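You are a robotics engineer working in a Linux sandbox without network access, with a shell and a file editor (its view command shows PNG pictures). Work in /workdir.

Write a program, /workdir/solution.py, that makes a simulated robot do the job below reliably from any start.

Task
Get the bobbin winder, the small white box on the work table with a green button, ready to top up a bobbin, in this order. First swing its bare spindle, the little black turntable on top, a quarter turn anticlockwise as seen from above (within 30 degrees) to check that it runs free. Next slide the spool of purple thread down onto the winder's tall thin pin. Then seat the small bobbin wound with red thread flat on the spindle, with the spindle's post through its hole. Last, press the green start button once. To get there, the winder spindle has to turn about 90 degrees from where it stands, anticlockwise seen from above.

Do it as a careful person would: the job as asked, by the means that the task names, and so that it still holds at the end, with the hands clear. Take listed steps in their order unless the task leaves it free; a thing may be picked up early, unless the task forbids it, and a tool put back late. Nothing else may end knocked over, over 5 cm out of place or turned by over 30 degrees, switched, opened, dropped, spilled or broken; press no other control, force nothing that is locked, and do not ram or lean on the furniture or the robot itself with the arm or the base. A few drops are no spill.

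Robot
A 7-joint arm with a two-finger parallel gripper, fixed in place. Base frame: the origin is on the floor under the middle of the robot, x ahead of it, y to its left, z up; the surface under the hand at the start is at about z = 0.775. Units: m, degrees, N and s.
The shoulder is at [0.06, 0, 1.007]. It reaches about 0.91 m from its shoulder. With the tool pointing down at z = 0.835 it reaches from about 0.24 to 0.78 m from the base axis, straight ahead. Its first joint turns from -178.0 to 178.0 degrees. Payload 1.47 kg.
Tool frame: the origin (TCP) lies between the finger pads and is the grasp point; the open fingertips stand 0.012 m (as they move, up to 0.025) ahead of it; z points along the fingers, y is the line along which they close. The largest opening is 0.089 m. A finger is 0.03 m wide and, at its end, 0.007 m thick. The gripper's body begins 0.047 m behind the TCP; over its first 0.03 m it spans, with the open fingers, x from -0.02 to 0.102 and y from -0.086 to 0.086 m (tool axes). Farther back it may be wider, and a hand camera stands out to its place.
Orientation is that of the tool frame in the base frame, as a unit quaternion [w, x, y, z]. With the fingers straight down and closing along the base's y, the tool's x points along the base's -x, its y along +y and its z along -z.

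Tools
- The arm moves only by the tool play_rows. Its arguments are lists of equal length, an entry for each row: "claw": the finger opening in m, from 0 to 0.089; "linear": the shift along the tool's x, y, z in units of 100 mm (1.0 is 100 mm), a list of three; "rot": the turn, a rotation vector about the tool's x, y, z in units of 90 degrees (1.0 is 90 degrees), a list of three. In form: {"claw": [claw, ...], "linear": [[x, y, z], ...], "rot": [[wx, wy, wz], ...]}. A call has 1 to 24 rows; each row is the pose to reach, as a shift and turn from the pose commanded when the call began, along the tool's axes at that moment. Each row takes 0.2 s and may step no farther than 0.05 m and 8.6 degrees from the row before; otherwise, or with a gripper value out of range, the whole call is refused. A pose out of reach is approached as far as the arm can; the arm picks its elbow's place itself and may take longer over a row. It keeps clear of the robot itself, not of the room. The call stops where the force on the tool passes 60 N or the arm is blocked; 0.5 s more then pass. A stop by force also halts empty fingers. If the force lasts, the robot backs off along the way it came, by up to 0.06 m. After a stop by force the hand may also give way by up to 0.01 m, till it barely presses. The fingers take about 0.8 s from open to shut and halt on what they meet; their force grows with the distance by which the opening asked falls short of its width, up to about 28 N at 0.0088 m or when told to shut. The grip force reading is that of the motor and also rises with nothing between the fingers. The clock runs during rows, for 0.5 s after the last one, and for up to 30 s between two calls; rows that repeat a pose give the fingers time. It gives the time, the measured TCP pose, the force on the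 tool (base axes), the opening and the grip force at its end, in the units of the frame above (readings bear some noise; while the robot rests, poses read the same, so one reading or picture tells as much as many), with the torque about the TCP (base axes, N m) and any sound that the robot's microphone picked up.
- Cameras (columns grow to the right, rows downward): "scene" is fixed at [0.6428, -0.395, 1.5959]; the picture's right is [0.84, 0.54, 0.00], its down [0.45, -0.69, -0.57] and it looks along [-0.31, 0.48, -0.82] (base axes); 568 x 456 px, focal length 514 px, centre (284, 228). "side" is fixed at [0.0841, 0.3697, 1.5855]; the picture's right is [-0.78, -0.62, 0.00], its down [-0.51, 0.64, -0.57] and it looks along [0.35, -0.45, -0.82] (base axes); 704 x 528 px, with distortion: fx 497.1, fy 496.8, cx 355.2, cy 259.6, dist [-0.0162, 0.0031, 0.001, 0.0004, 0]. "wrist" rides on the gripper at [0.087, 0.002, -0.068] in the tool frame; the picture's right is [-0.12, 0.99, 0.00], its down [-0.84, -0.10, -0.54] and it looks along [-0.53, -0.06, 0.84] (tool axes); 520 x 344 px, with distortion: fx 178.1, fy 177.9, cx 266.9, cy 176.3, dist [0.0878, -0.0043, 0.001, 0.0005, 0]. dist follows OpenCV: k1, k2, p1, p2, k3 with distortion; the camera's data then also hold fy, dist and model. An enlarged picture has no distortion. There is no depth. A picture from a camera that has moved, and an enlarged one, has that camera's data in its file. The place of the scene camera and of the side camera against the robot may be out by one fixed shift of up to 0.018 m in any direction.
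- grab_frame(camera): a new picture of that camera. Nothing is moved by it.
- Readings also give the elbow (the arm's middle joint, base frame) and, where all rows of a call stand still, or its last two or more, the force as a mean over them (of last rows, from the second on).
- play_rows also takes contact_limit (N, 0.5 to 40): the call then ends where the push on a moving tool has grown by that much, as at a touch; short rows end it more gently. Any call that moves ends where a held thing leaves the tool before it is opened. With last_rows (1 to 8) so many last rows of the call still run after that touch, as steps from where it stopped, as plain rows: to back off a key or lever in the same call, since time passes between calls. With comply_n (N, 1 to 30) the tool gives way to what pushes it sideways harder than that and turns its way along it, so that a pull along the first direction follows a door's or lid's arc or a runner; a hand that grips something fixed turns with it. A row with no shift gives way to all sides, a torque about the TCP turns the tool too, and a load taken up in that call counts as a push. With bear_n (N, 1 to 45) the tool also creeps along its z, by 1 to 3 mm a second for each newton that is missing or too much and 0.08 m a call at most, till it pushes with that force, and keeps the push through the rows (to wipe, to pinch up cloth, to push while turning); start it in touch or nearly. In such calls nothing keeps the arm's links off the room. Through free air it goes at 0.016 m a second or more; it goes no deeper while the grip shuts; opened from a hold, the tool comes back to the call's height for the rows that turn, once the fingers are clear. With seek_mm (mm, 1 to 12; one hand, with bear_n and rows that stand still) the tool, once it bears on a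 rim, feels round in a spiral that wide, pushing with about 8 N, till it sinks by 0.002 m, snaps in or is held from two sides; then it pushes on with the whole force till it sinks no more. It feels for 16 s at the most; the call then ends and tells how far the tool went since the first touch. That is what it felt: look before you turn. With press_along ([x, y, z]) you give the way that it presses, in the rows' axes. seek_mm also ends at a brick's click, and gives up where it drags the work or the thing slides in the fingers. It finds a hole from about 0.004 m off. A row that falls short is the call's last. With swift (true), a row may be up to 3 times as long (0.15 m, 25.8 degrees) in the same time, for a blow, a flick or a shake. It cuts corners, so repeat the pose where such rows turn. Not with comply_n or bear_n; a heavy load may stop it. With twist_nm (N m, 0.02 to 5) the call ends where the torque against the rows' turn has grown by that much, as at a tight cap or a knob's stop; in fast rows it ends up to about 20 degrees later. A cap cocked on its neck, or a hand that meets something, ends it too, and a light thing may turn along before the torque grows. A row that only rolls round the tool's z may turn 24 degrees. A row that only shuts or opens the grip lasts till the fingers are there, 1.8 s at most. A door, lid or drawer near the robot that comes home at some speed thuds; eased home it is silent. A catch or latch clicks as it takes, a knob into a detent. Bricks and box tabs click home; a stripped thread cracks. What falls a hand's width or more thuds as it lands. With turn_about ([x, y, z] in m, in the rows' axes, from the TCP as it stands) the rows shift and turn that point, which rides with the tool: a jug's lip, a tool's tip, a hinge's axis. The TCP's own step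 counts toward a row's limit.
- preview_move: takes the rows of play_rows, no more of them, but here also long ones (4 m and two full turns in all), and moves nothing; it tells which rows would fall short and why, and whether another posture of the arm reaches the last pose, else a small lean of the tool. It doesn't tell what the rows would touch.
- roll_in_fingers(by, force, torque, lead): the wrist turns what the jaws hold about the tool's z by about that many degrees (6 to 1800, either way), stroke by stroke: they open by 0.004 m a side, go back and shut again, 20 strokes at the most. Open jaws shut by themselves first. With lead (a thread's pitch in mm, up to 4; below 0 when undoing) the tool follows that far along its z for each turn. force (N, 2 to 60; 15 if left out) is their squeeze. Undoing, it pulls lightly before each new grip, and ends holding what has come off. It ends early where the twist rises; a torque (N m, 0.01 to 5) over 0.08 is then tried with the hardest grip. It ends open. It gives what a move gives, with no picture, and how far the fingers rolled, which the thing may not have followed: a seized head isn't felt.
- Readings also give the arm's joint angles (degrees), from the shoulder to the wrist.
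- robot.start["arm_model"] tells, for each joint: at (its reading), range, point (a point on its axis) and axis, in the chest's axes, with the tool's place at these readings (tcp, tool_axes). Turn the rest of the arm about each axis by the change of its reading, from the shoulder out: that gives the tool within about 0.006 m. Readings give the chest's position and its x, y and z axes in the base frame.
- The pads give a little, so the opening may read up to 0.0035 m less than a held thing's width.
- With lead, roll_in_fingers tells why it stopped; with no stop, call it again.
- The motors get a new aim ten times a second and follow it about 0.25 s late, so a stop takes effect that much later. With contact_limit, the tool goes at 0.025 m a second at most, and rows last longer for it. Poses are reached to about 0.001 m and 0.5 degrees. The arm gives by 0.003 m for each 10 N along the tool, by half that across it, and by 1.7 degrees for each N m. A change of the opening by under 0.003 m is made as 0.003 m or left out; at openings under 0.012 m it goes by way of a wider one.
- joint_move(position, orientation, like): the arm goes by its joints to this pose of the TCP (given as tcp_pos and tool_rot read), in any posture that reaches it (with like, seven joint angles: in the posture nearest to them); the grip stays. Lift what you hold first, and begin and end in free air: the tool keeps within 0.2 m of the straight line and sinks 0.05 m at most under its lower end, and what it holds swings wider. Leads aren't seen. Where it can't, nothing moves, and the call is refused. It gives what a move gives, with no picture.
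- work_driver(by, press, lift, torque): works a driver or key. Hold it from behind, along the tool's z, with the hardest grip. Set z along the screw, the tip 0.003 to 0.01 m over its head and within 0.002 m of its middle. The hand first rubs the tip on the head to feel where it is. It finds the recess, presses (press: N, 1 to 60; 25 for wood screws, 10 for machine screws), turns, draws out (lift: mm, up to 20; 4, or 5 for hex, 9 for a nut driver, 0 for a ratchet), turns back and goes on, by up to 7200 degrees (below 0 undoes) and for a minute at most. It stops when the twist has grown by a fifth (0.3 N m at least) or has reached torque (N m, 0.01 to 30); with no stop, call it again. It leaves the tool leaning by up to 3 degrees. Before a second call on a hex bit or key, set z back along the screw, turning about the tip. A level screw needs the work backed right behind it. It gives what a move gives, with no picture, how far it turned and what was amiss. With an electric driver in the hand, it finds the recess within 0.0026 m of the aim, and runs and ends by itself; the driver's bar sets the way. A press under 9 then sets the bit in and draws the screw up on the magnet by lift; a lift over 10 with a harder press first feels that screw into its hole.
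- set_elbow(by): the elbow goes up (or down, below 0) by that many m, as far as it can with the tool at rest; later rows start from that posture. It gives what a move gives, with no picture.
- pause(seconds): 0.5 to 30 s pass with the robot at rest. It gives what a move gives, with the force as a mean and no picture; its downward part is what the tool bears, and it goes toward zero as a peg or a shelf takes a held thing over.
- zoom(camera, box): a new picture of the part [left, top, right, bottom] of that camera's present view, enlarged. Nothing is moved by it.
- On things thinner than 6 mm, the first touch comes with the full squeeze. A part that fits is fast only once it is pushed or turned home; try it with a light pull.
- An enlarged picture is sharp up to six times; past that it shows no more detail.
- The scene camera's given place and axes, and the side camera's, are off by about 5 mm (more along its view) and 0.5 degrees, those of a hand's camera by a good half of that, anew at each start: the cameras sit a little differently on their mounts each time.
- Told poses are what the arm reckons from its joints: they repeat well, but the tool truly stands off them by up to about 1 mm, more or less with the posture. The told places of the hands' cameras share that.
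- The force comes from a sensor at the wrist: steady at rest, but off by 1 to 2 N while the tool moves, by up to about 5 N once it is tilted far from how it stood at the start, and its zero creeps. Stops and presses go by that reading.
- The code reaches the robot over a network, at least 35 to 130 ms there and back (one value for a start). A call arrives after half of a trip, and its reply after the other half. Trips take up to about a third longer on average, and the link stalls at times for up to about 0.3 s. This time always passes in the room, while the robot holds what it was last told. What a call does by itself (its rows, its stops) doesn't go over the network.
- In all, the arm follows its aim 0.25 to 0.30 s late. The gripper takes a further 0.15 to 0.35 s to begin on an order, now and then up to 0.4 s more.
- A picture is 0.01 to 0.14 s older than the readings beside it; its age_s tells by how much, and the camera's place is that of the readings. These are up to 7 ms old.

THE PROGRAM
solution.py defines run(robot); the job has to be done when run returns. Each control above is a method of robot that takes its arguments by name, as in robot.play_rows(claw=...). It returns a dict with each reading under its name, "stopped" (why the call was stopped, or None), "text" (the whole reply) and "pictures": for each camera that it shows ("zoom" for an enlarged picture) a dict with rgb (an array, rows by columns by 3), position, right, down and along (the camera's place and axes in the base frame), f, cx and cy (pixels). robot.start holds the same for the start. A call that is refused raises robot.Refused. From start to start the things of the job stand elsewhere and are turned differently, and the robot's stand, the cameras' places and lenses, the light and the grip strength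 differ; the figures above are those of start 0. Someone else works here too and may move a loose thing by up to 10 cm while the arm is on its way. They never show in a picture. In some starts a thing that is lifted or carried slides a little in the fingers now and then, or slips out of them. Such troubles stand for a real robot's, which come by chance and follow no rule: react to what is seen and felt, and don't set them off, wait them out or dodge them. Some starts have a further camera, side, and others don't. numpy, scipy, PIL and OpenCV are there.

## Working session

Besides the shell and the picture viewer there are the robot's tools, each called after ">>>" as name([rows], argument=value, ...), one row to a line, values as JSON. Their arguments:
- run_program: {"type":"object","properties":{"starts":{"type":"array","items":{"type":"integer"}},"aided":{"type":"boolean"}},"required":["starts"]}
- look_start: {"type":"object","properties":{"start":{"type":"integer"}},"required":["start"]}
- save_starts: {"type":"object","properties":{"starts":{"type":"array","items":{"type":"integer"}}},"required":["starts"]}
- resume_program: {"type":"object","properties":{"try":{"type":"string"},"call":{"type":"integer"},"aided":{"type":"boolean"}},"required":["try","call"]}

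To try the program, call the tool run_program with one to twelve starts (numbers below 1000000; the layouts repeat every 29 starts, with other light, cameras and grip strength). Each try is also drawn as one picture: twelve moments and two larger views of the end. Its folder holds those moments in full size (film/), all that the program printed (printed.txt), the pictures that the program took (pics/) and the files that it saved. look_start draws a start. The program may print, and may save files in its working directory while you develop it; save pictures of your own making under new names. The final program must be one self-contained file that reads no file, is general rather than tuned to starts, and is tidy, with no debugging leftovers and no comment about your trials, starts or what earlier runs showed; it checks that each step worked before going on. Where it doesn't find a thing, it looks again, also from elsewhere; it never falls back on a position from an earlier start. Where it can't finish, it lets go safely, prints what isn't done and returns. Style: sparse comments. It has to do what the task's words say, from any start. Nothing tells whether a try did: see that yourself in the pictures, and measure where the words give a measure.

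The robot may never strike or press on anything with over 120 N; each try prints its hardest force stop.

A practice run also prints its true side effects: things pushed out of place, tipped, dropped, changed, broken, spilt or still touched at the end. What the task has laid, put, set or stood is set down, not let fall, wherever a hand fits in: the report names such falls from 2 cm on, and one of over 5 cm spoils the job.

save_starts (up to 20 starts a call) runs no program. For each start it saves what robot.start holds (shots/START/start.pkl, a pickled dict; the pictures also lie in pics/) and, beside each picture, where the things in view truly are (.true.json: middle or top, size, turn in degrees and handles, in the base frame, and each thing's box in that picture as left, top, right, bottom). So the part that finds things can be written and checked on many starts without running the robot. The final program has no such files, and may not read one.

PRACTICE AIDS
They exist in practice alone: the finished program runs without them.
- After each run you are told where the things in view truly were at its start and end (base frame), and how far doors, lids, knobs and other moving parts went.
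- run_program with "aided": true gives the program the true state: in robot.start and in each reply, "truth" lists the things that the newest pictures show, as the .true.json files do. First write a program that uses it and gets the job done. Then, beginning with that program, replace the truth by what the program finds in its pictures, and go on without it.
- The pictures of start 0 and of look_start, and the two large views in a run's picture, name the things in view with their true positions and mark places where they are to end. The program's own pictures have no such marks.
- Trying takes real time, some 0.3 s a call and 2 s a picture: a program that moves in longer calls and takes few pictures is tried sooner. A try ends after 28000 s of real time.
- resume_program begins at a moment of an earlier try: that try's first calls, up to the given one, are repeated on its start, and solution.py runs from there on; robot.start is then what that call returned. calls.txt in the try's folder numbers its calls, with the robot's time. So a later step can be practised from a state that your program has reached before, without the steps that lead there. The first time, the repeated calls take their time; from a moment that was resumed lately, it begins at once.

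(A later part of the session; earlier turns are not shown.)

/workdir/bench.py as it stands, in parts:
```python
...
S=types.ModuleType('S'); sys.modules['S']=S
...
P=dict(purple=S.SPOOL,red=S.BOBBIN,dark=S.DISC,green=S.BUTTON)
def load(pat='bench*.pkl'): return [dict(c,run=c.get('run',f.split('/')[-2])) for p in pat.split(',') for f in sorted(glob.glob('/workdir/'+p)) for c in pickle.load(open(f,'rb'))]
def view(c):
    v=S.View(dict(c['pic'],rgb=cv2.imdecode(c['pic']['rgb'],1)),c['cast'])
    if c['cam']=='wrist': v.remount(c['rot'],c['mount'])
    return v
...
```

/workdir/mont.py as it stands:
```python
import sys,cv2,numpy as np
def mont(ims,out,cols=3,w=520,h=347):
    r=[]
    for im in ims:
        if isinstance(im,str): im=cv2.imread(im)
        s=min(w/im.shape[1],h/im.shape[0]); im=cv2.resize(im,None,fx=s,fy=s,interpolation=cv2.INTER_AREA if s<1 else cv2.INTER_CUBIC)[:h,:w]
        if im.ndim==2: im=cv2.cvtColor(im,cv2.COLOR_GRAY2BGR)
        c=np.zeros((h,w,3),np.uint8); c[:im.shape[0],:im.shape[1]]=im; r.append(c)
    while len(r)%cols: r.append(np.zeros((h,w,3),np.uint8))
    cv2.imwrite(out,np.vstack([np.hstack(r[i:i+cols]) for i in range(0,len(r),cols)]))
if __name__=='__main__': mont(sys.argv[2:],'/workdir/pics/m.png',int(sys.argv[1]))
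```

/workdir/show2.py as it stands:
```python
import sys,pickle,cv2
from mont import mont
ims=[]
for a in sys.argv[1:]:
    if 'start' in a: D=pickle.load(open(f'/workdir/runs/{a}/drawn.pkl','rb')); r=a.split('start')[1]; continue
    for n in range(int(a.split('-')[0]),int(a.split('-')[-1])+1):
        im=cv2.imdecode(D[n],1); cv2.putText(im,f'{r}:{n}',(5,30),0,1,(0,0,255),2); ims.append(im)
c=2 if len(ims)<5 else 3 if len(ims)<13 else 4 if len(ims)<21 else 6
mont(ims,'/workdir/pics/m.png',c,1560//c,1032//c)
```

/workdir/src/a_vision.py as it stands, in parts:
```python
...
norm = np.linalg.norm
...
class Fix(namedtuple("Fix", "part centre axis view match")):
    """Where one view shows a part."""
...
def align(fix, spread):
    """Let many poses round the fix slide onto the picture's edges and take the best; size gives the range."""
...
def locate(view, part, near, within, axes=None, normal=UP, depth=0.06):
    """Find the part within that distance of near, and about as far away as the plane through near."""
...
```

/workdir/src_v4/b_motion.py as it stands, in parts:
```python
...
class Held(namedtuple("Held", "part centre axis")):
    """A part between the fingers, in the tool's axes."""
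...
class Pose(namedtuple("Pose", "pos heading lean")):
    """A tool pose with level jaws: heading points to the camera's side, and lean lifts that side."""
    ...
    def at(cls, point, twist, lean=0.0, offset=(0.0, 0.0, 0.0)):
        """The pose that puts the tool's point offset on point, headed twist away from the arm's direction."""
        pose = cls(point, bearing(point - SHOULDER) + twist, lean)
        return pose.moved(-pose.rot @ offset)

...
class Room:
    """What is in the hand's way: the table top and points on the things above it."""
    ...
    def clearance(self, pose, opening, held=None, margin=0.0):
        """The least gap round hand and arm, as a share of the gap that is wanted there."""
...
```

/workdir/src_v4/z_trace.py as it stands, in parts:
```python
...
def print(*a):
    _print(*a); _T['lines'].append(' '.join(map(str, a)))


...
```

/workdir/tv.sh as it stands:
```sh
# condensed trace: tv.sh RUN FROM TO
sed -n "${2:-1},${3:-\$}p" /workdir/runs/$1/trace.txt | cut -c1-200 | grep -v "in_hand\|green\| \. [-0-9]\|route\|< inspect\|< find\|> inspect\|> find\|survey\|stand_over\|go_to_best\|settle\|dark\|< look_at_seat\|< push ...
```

```bash
cd /workdir && n=$(grep -n "> slide_on" runs/030_start47/trace.txt | tail -1 | cut -d: -f1); sed -n "$n,\$p" runs/030_start47/trace.txt | cut -c1-190 | sed 's/ \+/ /g' | grep -v "green\|stand_over" | head -60; grep "~ spindle" runs/030_start47/trace.txt | cut -c1-100 | tail -22
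```

```text
 269 > slide_on 
 269 - route Pose([324. 462. 811.7] h-90 l-12.5) [Pose([499.7 305.9 893.7] h-90 l-12.5), Pose([593.5 363.3 893.7] h-86 l0.0)] 0.2s
 273 - go_to_best list84 = Opt(0.04 Pose([593.5 363.3 893.7] h-86 l0.0) w40) clear 2.87 j[ 13 43 32 74 -22 70 132] t470.2 
 274 - locate #81 dark [601.2 310.3 800.7] 0.05248 [[ 0. 0. 1000.]] = Fix(dark [594.4 362.6 798.2] tilt 0.0 m0.89 #81 err[ 0.4 -0.4 1.2]) 
 274 - see_winder #81 [596.9 337.2 800.7] 0.05 = True [594.35, 362.89, 797.7] 1.0099 38.39 pin 0.0001-0.0950j 
 275 - locate #82 red [593.7 357.2 870.7] 0.008 = Fix(red [593.7 357.3 870.1] tilt 12.2 m0.86 #82 err[ 0.7 -0.7 1.1]) 
 275 - look_at_held = True Held([5.11, -0.0, 23.29] -12.2) 
 278 - go_to_best list21 = Opt(0.00 Pose([594.3 363. 858.4] h-86 l-12.2) w34) clear 1.37 j[ 3 43 38 86 -17 54 126] t474.5 
 278 > line_up [594.4 362.9 811.7] 0.0001925
 279 - settle [594.4 362.9 811.7] [ 6.4 0. 29.1] 0.0001925 = None [0.08, 0.11, 0.04] 
 280 - locate #83 red [594.3 362.8 817.6] 0.008 = Fix(red [594.1 362.8 817.5] tilt 0.4 m0.84 #83 err[ 0.1 -1.2 0.5]) 
 280 - look_at_held = False Held([5.1, 0.0, 23.31] -12.2) 
 280 > push_down 0.8244 18
 282 ~ spindle 90.1 -142.0 bobbin -60.0 [0.02, -0.07, -0.01]
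 282 . -2.2 [594.4 363.1 838.5] [-0.5 -0.4 0.7] 0.0205 
 283 ~ spindle 88.9 -142.0 bobbin -60.0 [-0.02, -0.03, 0.01]
 283 . -2.2 [594.3 362.9 836.8] [-0.8 -0.6 1.8] 0.0205 
 284 ~ spindle 87.6 -142.0 bobbin -60.0 [-0.06, -0.06, 0.0]
 284 . -2.2 [594.4 362.9 835.2] [-0.9 -0.3 1.9] 0.0205 
 285 ~ spindle 86.8 -142.0 bobbin -60.0 [-0.05, -0.07, -0.01]
 285 . -2.2 [594.2 362.7 832.8] [-1. -0.6 2. ] 0.0205 
 286 ~ spindle 83.0 -142.0 bobbin -60.0 [-0.12, -0.06, -0.01]
 286 . -2.4 [594.5 363.1 830.7] [-2.1 -1.4 2.9] 0.0205 
 287 ~ spindle 80.7 -142.0 bobbin -60.0 [-0.11, -0.07, -0.01]
 287 . -2.2 [594.6 362.9 828. ] [-1.3 -0.3 2.3] 0.0205 
 288 . -2.2 [594.6 362.9 827.9] [-2.6 -1.2 5.6] 0.0205 
 289 . -2.2 [594.4 362.9 827.9] [-0.9 -0.6 7.5] 0.0205 
 290 ~ spindle 80.8 -142.0 bobbin -60.0 [-0.13, -0.06, -0.01]
 290 . -2.2 [594.5 362.9 827.9] [-3.2 -1.5 10.8] 0.0205 
 291 . 1.9 [594.6 362.9 827.9] [-1.8 -0.7 4.2] 0.0205 
 292 . 1.2 [594.6 362.9 827.9] [-1.1 0. 2.9] 0.0205 
 293 ~ spindle 79.8 -142.0 bobbin -60.0 [-0.12, -0.11, -0.01]
 293 . 1.2 [594.4 362.7 828. ] [-0.2 0.6 -0.2] 0.0205 
 293 < push_down = False 
 294 - locate #84 red [594.3 362.6 804.1] 0.008 = Fix(red [594.1 362.1 804.5] tilt 0.4 m0.86 #84 err[ 0.1 -1.9 1.5]) 
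 294 - look_at_held = True Held([5.55, 0.0, 22.89] -12.3) 
 295 ~ spindle 78.6 -142.0 bobbin -61.0 [-0.07, -0.09, -0.01]
 296 > look_at_seat red
 297 - locate #85 red [594.4 362.9 803.6] 0.015 = Fix(red [594.5 362.1 804.8] tilt 0.1 m0.85 #85 err[ 0.5 -1.9 0.8]) 
 297 < look_at_seat = Fix(red [594.5 362.1 804.8] tilt 0.1 m0.85 #85 err[ 0.5 -1.9 0.8]) 
 297 > press_start 0
 302 - go_to_best list84 = Opt(0.04 Pose([594.4 362.9 893.7] h-86 l0.0) w40) clear 2.89 j[ 18 41 24 74 -17 68 129] t505.5 
 303 - locate #86 dark [601.1 310.5 800.7] 0.05248 [[ 0. 0. 1000.]] = None 
 303 - locate #86 red [601.1 310.5 800.7] 0.05248 [[ 0. 0. 1000.]] = Fix(red [594.4 362.6 804.9] tilt 0.4 m0.77 #86 err[ 0.4 -1.4 0.9]) 
 303 - see_winder #86 [597.8 336.6 800.7] 0.05 = True [594.41, 363.37, 797.7] 1.0156 38.13 pin 0.0001-0.0950j 
 303 > press_on [601.1 310.5 800.7] 0.008
 308 - go_to_best list21 = Opt(0.78 Pose([601.1 310.5 854.2] h-15 l0.0) w0) clear 0.97 j[ 7 40 30 84 -22 62 58] t514.7 
 308 - settle [601.1 310.5 829.2] [ 0. 0. 25.] 0.001 = None [0.02, -0.16, -0.6] 
 309 > push_down 0.8182 45 0.0012
 311 . -1.2 [601.3 310.2 827.8] [-0.7 0.2 0.7] 0.0 
 312 . -1.2 [601.1 310.2 826.9] [-0.4 0.2 0.3] 0.0 
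 313 . -1.2 [601. 310.2 825.5] [-0.7 0.3 0.3] 0.0 
 314 . -1.2 [600.9 310. 824.8] [-0.5 0.3 0.3] 0.0 
 315 . -1.2 [601.1 310.1 824.7] [-0.3 0.3 1.9] 0.0 
 316 . -1.2 [601.1 310.1 824.5] [-1.8 -0.7 5.3] 0.0 
 317 . -1.2 [601.1 310.1 824.1] [-2.5 -1.1 6.6] 0.0 
 318 . -1.2 [601. 310. 824.2] [-0.5 -0.4 6.3] 0.0 
 319 . -1.2 [601. 310. 823.6] [-1.4 -1.1 8.2] 0.0 
 320 . -1.2 [601.2 310.2 823.1] [-1.7 -1.3 8.8] 0.0 
 321 . -1.2 [601.2 310.1 822.8] [-1.1 -0.5 10. ] 0.0 
   1  ~ spindle -0.0 -141.0 bobbin -64.0 [0.07, -0.01, 0.0]
 106  ~ spindle 0.3 -142.0 bobbin -64.0 [-0.04, -0.06, 0.0]
 107  ~ spindle 90.6 -142.0 bobbin -64.0 [-0.01, -0.1, 0.01]
 108  ~ spindle 90.5 -142.0 bobbin -64.0 [-0.01, -0.1, 0.01]
 282    ~ spindle 90.1 -142.0 bobbin -60.0 [0.02, -0.07, -0.01]
 283    ~ spindle 88.9 -142.0 bobbin -60.0 [-0.02, -0.03, 0.01]
 284    ~ spindle 87.6 -142.0 bobbin -60.0 [-0.06, -0.06, 0.0]
 285    ~ spindle 86.8 -142.0 bobbin -60.0 [-0.05, -0.07, -0.01]
 286    ~ spindle 83.0 -142.0 bobbin -60.0 [-0.12, -0.06, -0.01]
 287    ~ spindle 80.7 -142.0 bobbin -60.0 [-0.11, -0.07, -0.01]
 290    ~ spindle 80.8 -142.0 bobbin -60.0 [-0.13, -0.06, -0.01]
 293    ~ spindle 79.8 -142.0 bobbin -60.0 [-0.12, -0.11, -0.01]
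 295   ~ spindle 78.6 -142.0 bobbin -61.0 [-0.07, -0.09, -0.01]
```

```bash
cd /workdir && grep -B8 -A8 "^Trying" runs/030_start46/trace.txt | cut -c1-190 | sed 's/ \+/ /g'; echo; grep -B3 -A5 "^Trying" runs/030_start44/trace.txt | cut -c1-190 | sed 's/ \+/ /g'
```

```text
 185 > look_at_seat purple
 186 - locate #50 purple [577.9 358.4 824.2] 0.015 = Fix(purple [578.3 358.9 824.6] tilt 0.2 m0.69 #50 err[ 0.3 -0.1 -0.4]) 
 186 < look_at_seat = Fix(purple [578.3 358.9 824.6] tilt 0.2 m0.69 #50 err[ 0.3 -0.1 -0.4]) 
 186 > put_on red 0
 186 > find red [362.2 302.4 559.6] -81.54
 188 - locate #52 red [ -2.5 832.8 758.1] 0.02 = Fix(red [-72.2 891.5 718.1] tilt 38.9 m0.52 #52 err[-217.2 360.5 -40.9]) (3s)
 188 > survey [-10.6 832.8 758.1]
 193 - go_to_best [Opt(0.00 Pose([ 0.2 483.7 1210.8] h97 l32.0) w89)] = Opt(0.00 Pose([ 0.2 483.7 1210.8] h97 l32.0) w89) clear 12.96 j[ 81 -20 12 109 7 59 -6] t297.9 
Trying to seat the bobbin: the place is out of the hand camera's view.
 207 > recover 
 208 > put_on red 1
 208 > find red [ 64.3 492.2 1210.6] -81.54
 210 - locate #63 red [369.2 740. 758.1] 0.02 = None (3s)
 211 - locate #64 red [143.1 542. 758.1] 0.02 = Fix(red [145.5 540.2 764.8] tilt 0.1 m0.68 #64 err[0.5 9.2 5.8]) 
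 211 > survey [145.4 540.2 764.8]
 214 - go_to_best [Opt(0.00 Pose([ 131.8 465.4 1210.8] h81 l32.0) w89)] = Opt(0.00 Pose([ 131.8 465.4 1210.8] h81 l32.0) w89) clear 12.90 j[ 72 -23 7 112 4 59 -3] t319.2 
 229 < survey = #66 (20s)

 135 > pick_up Fix(purple [165.5 263. 780.2] tilt 0.2 m0.66 #39 err[-0.5 -1. 0.2]) 139.1 0
 139 - go_to_best list8370 = Opt(-1.41 Pose([165.5 263. 858.7] h138 l0.0) w44) clear 3.80 j[ 71 -28 -3 162 -2 46 -68] t225.2 
 140 - locate #40 purple [165.5 263. 780.2] 0.008 = None (3s)
Trying to slide the spool onto the pin: the purple spool is no longer where it was.
 141 > recover 
 143 > put_on purple 1
 143 > find purple [165.4 263.2 919. ] 139.1
 145 - locate #43 purple [242.5 246.8 779. ] 0.02 = Fix(purple [246.7 246.1 790.2] tilt 0.3 m0.76 #43 err[12.7 -4.9 10.2]) 
 145 > survey [246.7 246.1 790.2]
```

```bash
cd /workdir && n=$(grep -n "> pick_up" runs/030_start48/trace.txt | head -1 | cut -d: -f1); bash tv.sh 030_start48 $n | grep -v "see_winder\|red\|put_on\|recover\|~ spindle" | cut -c1-150 | head -110
```

```text
 136 > pick_up ([365.7 365. 765.3] tilt 0.1 m0.80 #39 err[ 0.7 -1. 0.3]) 147.1 0
 141 - locate #40 purple [365.7 365. 765.3] 0.008 = ([365.1 365.8 765.5] tilt 0.1 m0.75 #40 err[ 0.1 -0.2 0.5]) 
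 144 - locate #41 purple [365.1 365.8 765.5] 0.008 = ([365.1 365.6 766. ] tilt 0.1 m0.77 #41 err[ 0.1 -0.4 1. ]) 
 146 > slide_on 
Trying to slide the spool onto the pin: the purple spool slipped out of the fingers.
 152 - locate #43 purple [511.5 262.3 765.1] 0.02 = ([503.9 257.8 754.7] tilt 89.8 m0.67 #43 err[ -6.1 -11.2 0.7]) 
 178 - locate #54 purple [504. 257.8 754.7] 0.04 = ([512.2 268.6 751.4] tilt 89.8 m0.75 #54 err[ 2.2 -0.4 -2.6]) 
 179 - locate #55 purple [512.2 268.6 751.4] 0.008 = ([510.5 268.9 753.8] tilt 89.4 m0.72 #55 err[ 0.5 -0.1 -0.2]) 
 179 > pick_up ([510.5 268.9 753.8] tilt 89.4 m0.72 #55 err[ 0.5 -0.1 -0.2]) 147.1 1
 185 - locate #56 purple [510.5 268.9 753.8] 0.008 = ([510.1 269.3 754.2] tilt 89.5 m0.72 #56 err[0.1 0.3 0.2]) 
 189 - locate #57 purple [510.2 269.3 754.2] 0.008 = ([510.3 269.4 754.2] tilt 89.6 m0.69 #57 err[0.3 0.4 0.2]) 
 191 > slide_on 
Trying to slide the spool onto the pin: the purple spool needs another grip.
 191 > set_aside 
 194 > set_down 
 195 ! play_rows stopped in row 14: the force on the tool changed by as much as was asked; the commanded pose now lies on the row's line, as far along
 201 - locate #59 purple [391.8 266.1 765.1] 0.02 = ([382.9 257.6 754. ] tilt 89.9 m0.59 #59 err[ -9.1 -12.4 0. ]) 
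 227 - locate #70 purple [383. 257.6 754. ] 0.04 = ([391.8 270.2 753.5] tilt -89.8 m0.69 #70 err[-0.2 0.2 -0.5]) 
 228 - locate #71 purple [391.8 270.2 753.5] 0.008 = ([391.6 269.6 753.9] tilt -89.8 m0.68 #71 err[-0.4 -0.4 -0.1]) 
 228 > pick_up ([391.6 269.6 753.9] tilt -89.8 m0.68 #71 err[-0.4 -0.4 -0.1]) 247.1 2
 233 - locate #72 purple [391.6 269.6 753.9] 0.008 = ([391.2 269.5 753.5] tilt -89.7 m0.77 #72 err[-0.8 -0.5 -0.5]) 
 235 - locate #73 purple [391.2 269.5 753.5] 0.008 = ([391.5 269.3 753.9] tilt -89.8 m0.67 #73 err[-0.5 -0.7 -0.1]) 
 237 > slide_on 
Trying to slide the spool onto the pin: the purple spool needs another grip.
 237 > set_aside 
 240 > set_down 
 241 ! play_rows stopped in row 14: the force on the tool changed by as much as was asked; the commanded pose now lies on the row's line, as far along
 247 - locate #75 purple [282.2 372.1 765.1] 0.02 = ([280.5 367.4 761.1] tilt -89.9 m0.63 #75 err[-3.5 -5.6 7.1]) 
 272 - locate #86 purple [280.5 367.4 761.1] 0.04 = ([281.9 370.8 751.1] tilt -88.3 m0.68 #86 err[-2.1 -2.2 -2.9]) 
 273 - locate #87 purple [281.9 370.8 751.1] 0.008 = ([283.6 371.9 753.5] tilt 89.2 m0.63 #87 err[-0.4 -1.1 -0.5]) 
 273 > pick_up ([283.6 371.9 753.5] tilt 89.2 m0.63 #87 err[-0.4 -1.1 -0.5]) 47.13 3
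 279 - locate #88 purple [283.6 371.9 753.5] 0.008 = ([284.8 372.2 753.7] tilt -90.0 m0.75 #88 err[ 0.8 -0.8 -0.3]) 
 282 - locate #89 purple [284.8 372.2 753.7] 0.008 = ([284.1 372.5 752.4] tilt -89.9 m0.58 #89 err[ 0.1 -0.5 -1.6]) 
 284 > slide_on 
Trying to slide the spool onto the pin: the purple spool slipped out of the fingers.
 290 - locate #91 purple [340.3 377. 765.1] 0.02 = ([341.7 374.9 764.2] tilt 89.9 m0.64 #91 err[-1.3 -3.1 10.2]) 
 315 - locate #102 purple [341.7 374.9 764.2] 0.04 = ([344.1 376.2 751.7] tilt -90.0 m0.77 #102 err[ 1.1 -1.8 -2.3]) 
 316 - locate #103 purple [344.1 376.2 751.7] 0.008 = ([343.8 376.3 752.1] tilt -89.9 m0.75 #103 err[ 0.8 -1.7 -1.9]) 
 316 > pick_up ([343.8 376.3 752.1] tilt -89.9 m0.75 #103 err[ 0.8 -1.7 -1.9]) 147.1 4
 324 - locate #104 purple [343.8 376.3 752.1] 0.008 = ([342.6 377.2 752.7] tilt -89.9 m0.73 #104 err[-0.4 -0.8 -1.3]) 
 327 - locate #105 purple [342.6 377.3 752.7] 0.008 = ([343. 377.4 752.9] tilt -89.4 m0.53 #105 err[-0. -0.6 -1.1]) 
 329 > slide_on 
Trying to slide the spool onto the pin: the purple spool slipped out of the fingers.
 335 - locate #107 purple [350.7 463.9 765.1] 0.02 = ([353.5 461.1 760. ] tilt -89.5 m0.73 #107 err[-3.5 -5.9 6. ]) 
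 361 - locate #118 purple [353.5 461.1 760. ] 0.04 = ([357.7 466.6 753.1] tilt 89.8 m0.77 #118 err[ 0.7 -0.4 -0.9]) 
 362 - locate #119 purple [357.7 466.6 753.1] 0.008 = ([357.5 466.4 753.6] tilt 89.6 m0.76 #119 err[ 0.5 -0.6 -0.4]) 
 362 > pick_up ([357.5 466.4 753.6] tilt 89.6 m0.76 #119 err[ 0.5 -0.6 -0.4]) 147.1 5
 370 - locate #120 purple [357.5 466.4 753.6] 0.008 = ([357. 465.9 752.2] tilt -89.9 m0.68 #120 err[-0. -1.1 -1.8]) 
 373 - locate #121 purple [357. 465.9 752.2] 0.008 = ([356.9 466.3 753.3] tilt -87.0 m0.52 #121 err[-0.1 -0.7 -0.7]) 
 375 > slide_on 
 383 - locate #123 purple [603.1 385.6 898.5] 0.008 = ([603.5 385.1 898.6] tilt -34.9 m0.41 #123 err[-0.5 0.1 0.6]) 
 383 - look_at_held = True Held([-4.22, -0.0, 14.39] -35.3) 
 386 > line_up [599.9 388.7 831.6] 0.000525
 388 - locate #124 purple [599.7 388.5 857.9] 0.008 = ([601. 387.2 858.2] tilt -0.5 m0.40 #124 err[ 0. -0.8 1.2]) 
 388 - look_at_held = True Held([-5.88, -0.0, 15.24] -35.1) 
 390 - locate #125 purple [601.2 386.9 864.2] 0.008 = ([594.3 392.2 866.8] tilt -2.8 m0.41 #125 err[-6.7 4.2 3.8]) 
 390 - look_at_held = True Held([-0.33, -0.0, 8.06] -32.6) 
 393 - locate #126 purple [600.2 388.5 859.3] 0.008 = ([606.9 383. 856.2] tilt -2.3 m0.41 #126 err[ 0.9 -1. 1.2]) 
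 393 - look_at_held = True Held([-5.94, 0.0, 15.37] -35.0) 
 395 - locate #127 purple [606.3 383. 860.9] 0.008 = ([606.1 382.9 860.8] tilt -2.4 m0.41 #127 err[ 0.1 -0.1 0.8]) 
 395 - look_at_held = False Held([-5.85, 0.0, 15.41] -35.0) 
 397 - locate #128 purple [600.4 388.5 858.9] 0.008 = ([593.3 393.6 861.9] tilt -2.5 m0.41 #128 err[-6.7 4.6 3.9]) 
 397 - look_at_held = True Held([-0.43, -0.0, 7.94] -32.6) 
 399 - locate #129 purple [593.3 394. 867.5] 0.008 = ([597.8 390.6 865.7] tilt -10.0 m0.39 #129 err[-2.2 1.6 1.7]) 
 399 - look_at_held = True Held([-3.95, 0.0, 12.67] -25.1) 
 401 - locate #130 purple [599.9 388.3 858.7] 0.008 = ([595.5 392.3 861.7] tilt -6.6 m0.39 #130 err[-6.5 4.3 4.7]) 
 401 - look_at_held = True Held([0.18, 0.0, 7.37] -31.7) 
 403 - locate #131 purple [595.4 392.6 867.7] 0.008 = ([600. 388.9 864.5] tilt -1.1 m0.42 #131 err[-2. 0.9 2.5]) 
 403 - look_at_held = True Held([-3.85, 0.0, 12.79] -25.1) 
 407 - locate #132 purple [600.5 388.6 858.4] 0.008 = ([596.1 391.5 861.4] tilt -7.0 m0.40 #132 err[-5.9 4.5 4.4]) 
 407 - look_at_held = True Held([-0.33, -0.0, 7.85] -32.0) 
 409 - locate #133 purple [596.4 391.8 867.6] 0.008 = ([597.2 390.7 866.3] tilt -4.0 m0.42 #133 err[-4.8 3.7 3.3]) 
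 409 - look_at_held = True Held([-0.98, -0.0, 9.62] -21.1) 
Trying to slide the spool onto the pin: the purple spool can't be lined up.
 410 > set_aside 
 410 > set_down 
 412 ! play_rows stopped in row 3: the force on the tool changed by as much as was asked; the commanded pose now lies on the row's line, as far along 
 418 - locate #135 purple [586.1 353. 765.1] 0.02 = ([597.8 380.9 816.6] tilt -0.2 m0.74 #135 err[-3.2 -6.1 6.6]) 
 445 - locate #146 purple [597.9 381. 816.6] 0.04 = ([600.9 388. 809.6] tilt -0.3 m0.79 #146 err[-0.1 1. -0.4]) 
 446 - locate #147 purple [600.9 388. 809.6] 0.008 = ([600.8 387.5 810.2] tilt -0.2 m0.76 #147 err[-0.2 0.5 0.2]) 
 480 > pick_up ([ 45.9 590.2 745.3] tilt 0.7 m0.80 #162 err[-0.1 -0.8 1.3]) -74.47 0
 490 > slide_on 
 497 - look_at_held = False Held([-0.19, 0.0, 21.47] -0.3) 
 500 > line_up [529.9 453.9 799.4] 0.0001925
 509 - look_at_held = False Held([-0.16, 0.0, 21.52] -0.3) 
 509 > push_down 0.8092 18
 524 - look_at_held = True Held([0.24, 0.0, 20.9] 0.0) 
 527 > press_start 0
 532 > press_on [544.1 403. 788.4] 0.008
 538 > push_down 0.8059 45 0.0012
 545 ! play_rows None click [0.5438, 0.4027, 0.8099] [0.9, -0.2, 0.5]
 551 < press_on = True 
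The winder is ready and started.
END calls 556 pictures 170
```

```bash
cd /workdir && python3 show2.py 030_start48 55 121 123 124 125 129; grep -n "go_to_best list[0-9][0-9][0-9]" runs/030_start48/trace.txt | cut -c1-170
```

```text
87: 140   - go_to_best list8370 = Opt(-1.28 Pose([365.7 365.  843.8] h180 l0.0) w44) clear 1.53 j[  72   12  -22  126    7   44 -135] t222.2 
110: 184   - go_to_best list504 = Opt(8.21 Pose([510.5 268.9 832.3] h116 l0.0) w44) clear 2.34 j[ 44  21 -14 114   7  46 -90] t304.8 
118: 194   - go_to_best list315 = Opt(13.74 Pose([385.4 265.6 799.7] h129 l0.5) w44) clear 5.14 j[ 47   8  -8 139   3  34 -92] t320.8 
134: 232   - go_to_best list696 = Opt(9.34 Pose([391.6 269.6 832.4] h-51 l0.0) w44) clear 2.24 j[ -7   6  46 136  -7  40  95] t393.8 
142: 240   - go_to_best list315 = Opt(13.83 Pose([283.6 372.2 799. ] h-31 l-0.0) w44) clear 3.65 j[  8  16  50 136 -21  36 106] t406.8 
158: 278   - go_to_best list696 = Opt(3.91 Pose([337.5 339.6 803.6] h149 l55.0) w44) clear 1.91 j[  24   30    6  114   44   75 -147] t480.5 
181: 323   - go_to_best list696 = Opt(10.28 Pose([285.8 401.8 802.5] h-24 l55.0) w44) clear 1.83 j[ 83  28   0 120 -57  69 146] t569.5 
205: 369   - go_to_best list928 = Opt(10.16 Pose([294.8 458.9 803.9] h7 l55.0) w44) clear 2.18 j[ 53  26  28 127 -92  62 143] t666.1 
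283: 484   - go_to_best list1736 = Opt(-0.88 Pose([ 45.9 590.2 831.3] h-59 l0.0) w34) clear 2.44 j[ 78  32  15  97 -10  52 156] t884.9 
```

View /workdir/pics/m.png

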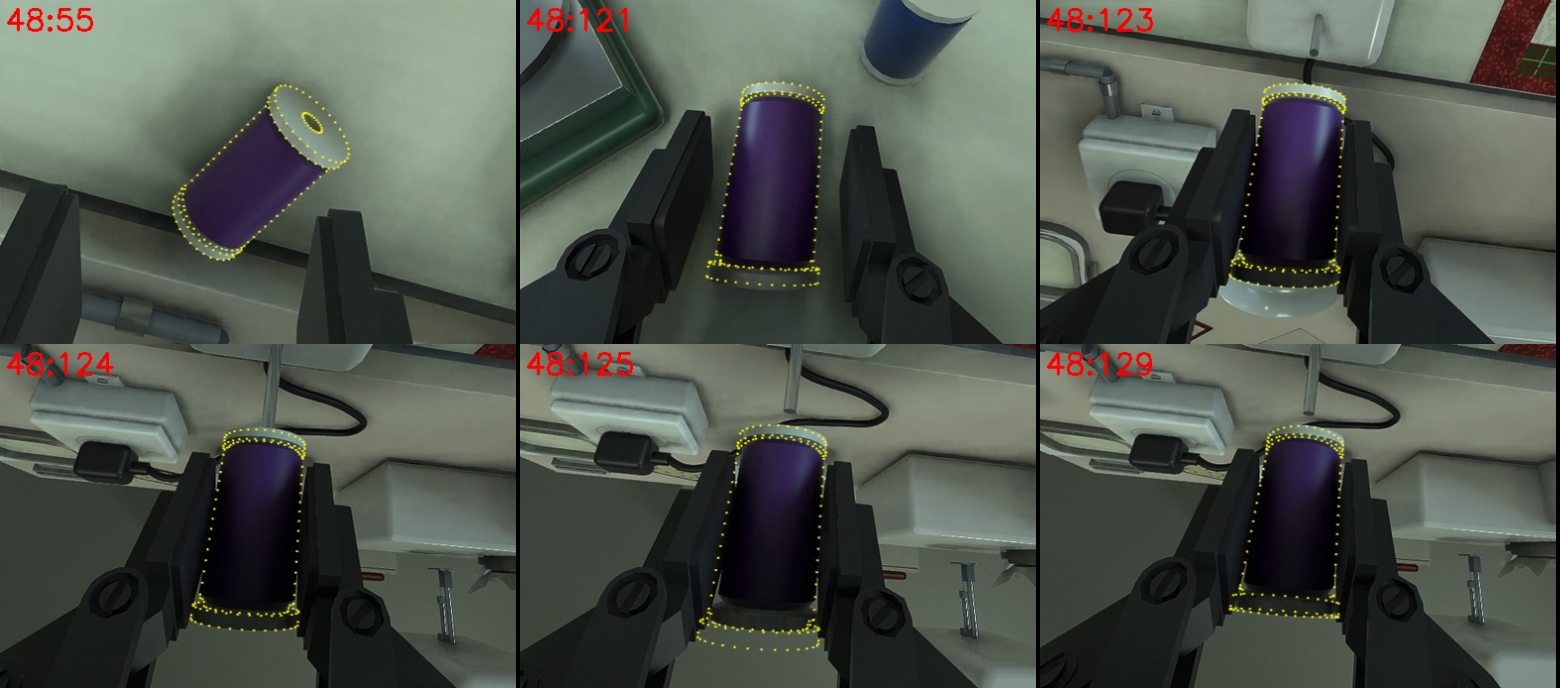

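```bash
cd /workdir && cat > t26.py <<'E'
from bench import *
import bench
def both(i):
    c=C[i]; v=view(c); p=P[c['colour']]
    m=S.locate(v,p,c['near'],c['within'],**c['kw'])
    f=S.Fix(p,c['near'],c['kw']['axes'][0],v,0.)
    for s in (0.,0.):
        f=f and S.align(f,s)
    return [x and (x.centre,x.axis,x.match) for x in (m,f)]
C=[]
for f in sorted(glob.glob('runs/0[23]*/cases.pkl')):
    C+=[dict(c,run=f.split('/')[1]) for c in pickle.load(open(f,'rb')) if c['held'] and len(c['kw']['axes'])>2]
print(len(C))
if __name__=='__main__':
    cv2.setNumThreads(1)
    with Pool(2) as p: R=p.map(both,range(len(C)),4)
    e=lambda x,c: round(float(np.linalg.norm(x-c['truth'])*1000),1)
    for c,(m,f) in zip(C,R):
        if c['truth'] is None: continue
        if not m or not f or np.linalg.norm(m[0]-f[0])>.001 or e(m[0],c)>2.5:
            print(c['run'],c['n'],c['colour'],'exp',e(c['near'],c),'moved',m and (e(m[0],c),round(float(m[2]),2)),'still',f and (e(f[0],c),round(float(f[2]),2)))
E
time python3 t26.py
```

```text
330
021_start9 142 red exp 214.8 moved (215.1, 0.71) still (215.1, 0.71)
021_start9 143 red exp 191.0 moved (191.1, 0.69) still (191.1, 0.69)
022_start69 80 red exp 2.7 moved (0.5, 0.74) still (5.0, 0.24)
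022_start72 155 red exp 1.4 moved (0.6, 0.84) still (2.2, 0.67)
022_start72 156 red exp 0.8 moved (1.0, 0.81) still (1.1, 0.68)
025_start68 103 red exp 0.8 moved (1.0, 0.83) still (5.0, 0.62)
025_start69 52 purple exp 4.2 moved (3.7, 0.52) still (3.7, 0.52)
025_start69 53 purple exp 4.3 moved (4.4, 0.51) still (4.4, 0.51)
025_start69 54 purple exp 3.8 moved (3.8, 0.5) still (3.8, 0.5)
025_start69 80 red exp 4.2 moved (5.1, 0.75) still (5.1, 0.75)
025_start69 81 red exp 4.9 moved (4.4, 0.72) still (4.4, 0.72)
025_start69 82 red exp 4.4 moved (4.6, 0.74) still (4.6, 0.74)
025_start69 83 red exp 4.2 moved (4.1, 0.77) still (4.1, 0.77)
025_start69 84 red exp 12.5 moved (4.2, 0.65) still (10.7, 0.12)
025_start72 89 red exp 1.3 moved (1.1, 0.73) still (1.9, 0.61)
025_start87 90 red exp 2.0 moved (1.3, 0.72) still (2.1, 0.3)
026_start69 77 red exp 11.8 moved (1.1, 0.65) still (11.2, 0.21)
026_start72 119 red exp 1.0 moved (0.8, 0.69) still (1.8, 0.51)
026_start88 58 purple exp 1.8 moved (0.5, 0.66) still (3.3, 0.28)
026_start92 158 red exp 2.1 moved (1.4, 0.85) still (1.3, 0.29)
026_start92 160 red exp 11.7 moved (0.7, 0.79) still (10.5, 0.27)
026_start93 45 purple exp 2.6 moved (0.9, 0.61) still (3.2, 0.25)
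026_start93 65 red exp 3.3 moved (0.7, 0.81) still (3.8, 0.26)
027_start100 73 red exp 2.4 moved (0.4, 0.74) still (3.1, 0.32)
027_start116 65 red exp 0.4 moved (1.6, 0.8) still (1.6, 0.67)
027_start94 75 purple exp 1.7 moved (0.5, 0.49) still (5.3, 0.23)
027_start94 128 red exp 172.8 moved (172.8, 0.76) still (172.8, 0.76)
027_start94 129 red exp 138.0 moved (137.9, 0.76) still (137.9, 0.76)
027_start94 130 red exp 9.6 moved (0.5, 0.66) still (11.0, 0.19)
027_start95 123 purple exp 1.2 moved (2.5, 0.35) still (0.9, 0.3)
027_start98 80 purple exp 1.2 moved (0.5, 0.39) still (0.7, 0.38)
029_start18 87 red exp 3.0 moved (0.8, 0.81) still (1.7, 0.23)
030_start18 84 red exp 2.5 moved (1.3, 0.8) still (2.4, 0.24)
030_start48 124 purple exp 1.7 moved (1.4, 0.4) still (1.9, 0.38)
030_start48 125 purple exp 1.6 moved (8.8, 0.41) still (1.5, 0.38)
030_start48 126 purple exp 8.5 moved (1.8, 0.41) still (8.7, 0.37)
030_start48 128 purple exp 1.1 moved (9.1, 0.41) still (1.3, 0.4)
030_start48 129 purple exp 9.1 moved (3.2, 0.39) still (9.0, 0.4)
030_start48 130 purple exp 2.7 moved (9.1, 0.39) still (3.6, 0.4)
030_start48 131 purple exp 9.9 moved (3.3, 0.42) still (9.3, 0.36)
030_start48 132 purple exp 2.6 moved (8.7, 0.4) still (3.6, 0.39)
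030_start48 133 purple exp 8.7 moved (6.9, 0.42) still (8.8, 0.39)
real	3m14.890s
user	6m9.398s
sys	0m5.778s
```

```bash
cd /workdir && grep -A32 "can't be lined up" runs/030_start48/trace.txt | cut -c1-200 | sed 's/ \+/ /g' | head -36; sed -n 212,226p runs/030_start48/trace.txt | cut -c1-220 | sed 's/ \+/ /g'; cat t19.py
```

```text
Trying to slide the spool onto the pin: the purple spool can't be lined up.
 409 > recover 
 410 > set_aside 
 410 > set_down 
 412 ! play_rows stopped in row 3: the force on the tool changed by as much as was asked; the commanded pose now lies on the row's line, as far along as the tool got None [0.5931, 0.3942, 0.8486] [0
 416 > put_on purple 6
 416 > find purple [572.4 411.7 968.4] 247.2
 418 - locate #135 purple [586.1 353. 765.1] 0.02 = Fix(purple [597.8 380.9 816.6] tilt -0.2 m0.74 #135 err[-3.2 -6.1 6.6]) 
 418 > survey [597.9 381. 816.6]
 424 - go_to_best [Opt(0.00 Pose([ 401.9 259. 1195.1] h36 l32.0) w89)] = Opt(0.00 Pose([ 401.9 259. 1195.1] h36 l32.0) w89) clear 12.91 j[ 53 -32 -11 121 -10 59 9] t763.5 
 439 < survey = #137 (24s)
 439 > inspect purple [597.9 381. 816.6] 247.2
 444 - go_to_best list84 = Opt(0.02 Pose([577. 335.5 926.6] h-115 l0.0) w40) clear 5.29 j[ 36 31 -5 82 2 68 146] t808.1 
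 445 - locate #146 purple [597.9 381. 816.6] 0.04 = Fix(purple [600.9 388. 809.6] tilt -0.3 m0.79 #146 err[-0.1 1. -0.4]) 
 446 - locate #147 purple [600.9 388. 809.6] 0.008 = Fix(purple [600.8 387.5 810.2] tilt -0.2 m0.76 #147 err[-0.2 0.5 0.2]) 
 446 < inspect = Fix(purple [600.8 387.5 810.2] tilt -0.2 m0.76 #147 err[-0.2 0.5 0.2]) (3s)
 446 < find = Fix(purple [600.8 387.5 810.2] tilt -0.2 m0.76 #147 err[-0.2 0.5 0.2]) (28s)
 446 > stand_over 0 0.011
 449 - go_to_best list84 = Opt(0.02 Pose([530.5 454.1 881.4] h-76 l0.0) w40) clear 2.92 j[ 41 41 4 72 -3 67 122] t814.9 
 450 - locate #148 green [537.6 428.8 788.4] 0.05 = Fix(green [544. 402.7 790.5] tilt 0.0 m0.87 #148) 
 450 - locate #148 dark [544. 403.2 788.4] 0.05248 [[ 0. 0. 1000.]] = Fix(dark [529.9 454. 785.3] tilt 0.0 m0.89 #148 err[-0.1 0. 0.3]) 
 450 - see_winder #148 [537.6 428.8 788.4] 0.05 = True [529.87, 454.01, 785.4] 1.0054 46.49 pin 0.0001-0.0952j 
 450 < stand_over = [529.9 454. 796.4] 
 450 > put_on red 0
 450 > find red [370.9 317.8 549.8] -74.47
 452 - locate #150 red [ 40.6 587.9 744. ] 0.02 = Fix(red [ 45.6 588.7 754.9] tilt 0.4 m0.74 #150 err[-0.4 -2.3 10.9]) 
 452 > survey [ 45.7 588.7 754.9]
 452 - route Pose([530.6 454.2 881.2] h-76 l-0.0) [Pose([ 28.1 367. 1188.1] h92 l32.0), Pose([ 36.5 476.6 1195.1] h92 l32.0)] 0.4s
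 458 - go_to_best [Opt(0.00 Pose([ 36.5 476.6 1195.1] h92 l32.0) w89)] = Opt(0.00 Pose([ 36.5 476.6 1195.1] h92 l32.0) w89) clear 12.95 j[ 84 -22 7 114 4 56 -2] t831.7 
 473 < survey = #152 (24s)
 473 > inspect red [ 45.7 588.7 754.9] -74.47
 478 - go_to_best list84 = Opt(0.18 Pose([ 71.7 546. 864.9] h-59 l0.0) w40) clear 3.38 j[ 72 22 19 107 -9 52 154] t876.4 
 479 - locate #161 red [ 45.7 588.7 754.9] 0.04 = Fix(red [ 45.7 590.6 744.8] tilt 0.5 m0.66 #161 err[-0.3 -0.4 0.8]) 
 381 - go_to_best list84 = Opt(0.07 Pose([599.9 388.2 913.6] h141 l0.0) w40) clear 4.94 j[ 58 49 -39 63 29 77 -118] t696.4 
 382 - locate #122 green [537.4 428.5 788.4] 0.05 = Fix(green [544.5 404.3 791.9] tilt 0.0 m0.89 #122) 
 382 - locate #122 dark [544.7 403.5 788.4] 0.05248 [[ 0. 0. 1000.]] = Fix(dark [530.5 454.1 785.5] tilt 0.0 m0.86 #122 err[-0.5 0.1 0.5]) 
 382 - see_winder #122 [537.4 428.5 788.4] 0.05 = True [530.5, 454.09, 785.4] 1.0020 46.66 pin 0.0001-0.0952j 
 382 < stand_over = [599.9 388.7 828.6] 
 383 - locate #123 purple [603.1 385.6 898.5] 0.008 = Fix(purple [603.5 385.1 898.6] tilt -34.9 m0.41 #123 err[-0.5 0.1 0.6]) 
 383 - look_at_held = True Held([-4.22, -0.0, 14.39] -35.3) 
 386 - go_to_best list21 = Opt(0.00 Pose([590.8 396.1 884.9] h141 l-35.3) w44) clear 1.34 j[ 83 55 -56 79 10 57 -101] t702.3 
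 386 > line_up [599.9 388.7 831.6] 0.000525
 387 - settle [599.9 388.7 831.6] [11.4 -0. 36.4] 0.000525 = None [0.23, 0.25, 0.67] 
 388 - locate #124 purple [599.7 388.5 857.9] 0.008 = Fix(purple [601. 387.2 858.2] tilt -0.5 m0.40 #124 err[ 0. -0.8 1.2]) 
 388 - look_at_held = True Held([-5.88, -0.0, 15.24] -35.1) 
 390 - locate #125 purple [601.2 386.9 864.2] 0.008 = Fix(purple [594.3 392.2 866.8] tilt -2.8 m0.41 #125 err[-6.7 4.2 3.8]) 
 390 - look_at_held = True Held([-0.33, -0.0, 8.06] -32.6) 
 392 - settle [599.9 388.7 831.6] [14.2 0. 30.8] 0.000525 = None [-0.27, 0.18, -0.69] 
from t12 import *
fix,room=case(sys.argv[1],int(sys.argv[2])); print(fix.centre*1000,room.table); best={}
for o in S.grasps(fix,room,0,2):
    cs=[room.clearance(p,o.opening) for p in o.poses]; r=min(cs); k=(round(o.poses[0].heading),o.poses[0].lean)
    if r==0: r=-.01
    if k not in best or r>best[k][0]: best[k]=(r,o,int(np.argmin(cs)))
for k,(r,o,i) in sorted(best.items(),key=lambda x:-x[1][0])[:6]:
    print('  ',k,f'{o.cost:.1f} {r:.2f}',i,why(room,o.poses[i],o.opening))
```

```bash
cd /workdir && cat > t27.py <<'E'
import numpy as np, solution as S
room=S.Room(.74,np.zeros((0,3)))
for lean in (-35,-21,0,12,24,35,55):
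    held=S.Held(S.SPOOL,np.array([0,0,.014]),np.array([np.sin(np.radians(lean)),0,-np.cos(np.radians(lean))]))
    for l in (held.lean,held.lean-np.copysign(90,held.lean)):
        r=[room.clearance(S.Pose.at(np.array([.35,.3,.773]),t,l,held.centre),.044,h) for h in (held,None) for t in S.TWISTS]
        print(lean,round(l),round(max(r[:21]),2),round(max(r[21:]),2))
E
python3 t27.py; grep -h -A1 "> set_aside" runs/*/trace.txt | grep go_to_best | cut -c1-110
```

```text
-35 -35 -4.14 3.5
-35 55 0.0 4.28
-21 -21 -2.09 5.8
-21 69 0.0 1.52
0 0 2.92 5.58
0 -90 0.0 0.0
12 12 -0.09 5.72
12 -78 0.0 0.0
24 24 -2.65 5.63
24 -66 0.0 0.0
35 35 -4.14 5.34
35 -55 -3.79 -1.45
55 55 0.0 4.28
55 -35 -3.79 3.5
 292   - go_to_best list315 = Opt(1.79 Pose([411.5  53.3 810.3] h99 l12.1) w44) clear 4.63 j[   4   -3    0  1
 512   - go_to_best list315 = Opt(2.93 Pose([509.6 -78.3 801.3] h-101 l0.1) w44) clear 1.45 j[ -4  13  -6 131 
 154   - go_to_best list315 = Opt(14.25 Pose([421.1  72.3 809.1] h11 l0.0) w68) clear 3.19 j[  5  -2   7 149  
 196   - go_to_best list315 = Opt(14.94 Pose([468.8  86.3 799.1] h-79 l0.0) w44) clear 2.01 j[-36  11  47 139 
 153   - go_to_best list315 = Opt(14.18 Pose([415.7 -56.7 800.4] h-99 l0.1) w44) clear 3.84 j[ 11  -2 -20 151 
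1664   - go_to_best list630 = Opt(2.13 Pose([469.9 281.  805.9] h-100 l-25.3) w34) clear 1.72 j[-27  25  56 13
1817   - go_to_best list630 = Opt(2.08 Pose([470.8 285.1 808.8] h-100 l-0.1) w34) clear 2.39 j[-81 -48 108 117
1973   - go_to_best list630 = Opt(2.07 Pose([470.8 285.1 808.4] h-100 l0.2) w34) clear 2.58 j[-102  -26  135  
2128   - go_to_best list630 = Opt(2.11 Pose([470.5 284.1 808.2] h-100 l-0.0) w34) clear 2.33 j[ -2  24  38 121
2286   - go_to_best list630 = Opt(2.08 Pose([470.6 284.9 808.4] h-100 l0.3) w34) clear 2.47 j[ 23  19  12 121 
 222   - go_to_best list315 = Opt(13.79 Pose([415.5 -41.5 808.8] h-7 l0.0) w68) clear 2.80 j[ 21  -4 -28 151  
 319   - go_to_best list315 = Opt(13.62 Pose([414.6  51.  817.2] h-83 l12.2) w44) clear 3.31 j[ 12  -4   1 149
 194   - go_to_best list315 = Opt(13.74 Pose([385.4 265.6 799.7] h129 l0.5) w44) clear 5.14 j[ 47   8  -8 139 
 240   - go_to_best list315 = Opt(13.83 Pose([283.6 372.2 799. ] h-31 l-0.0) w44) clear 3.65 j[  8  16  50 136
```

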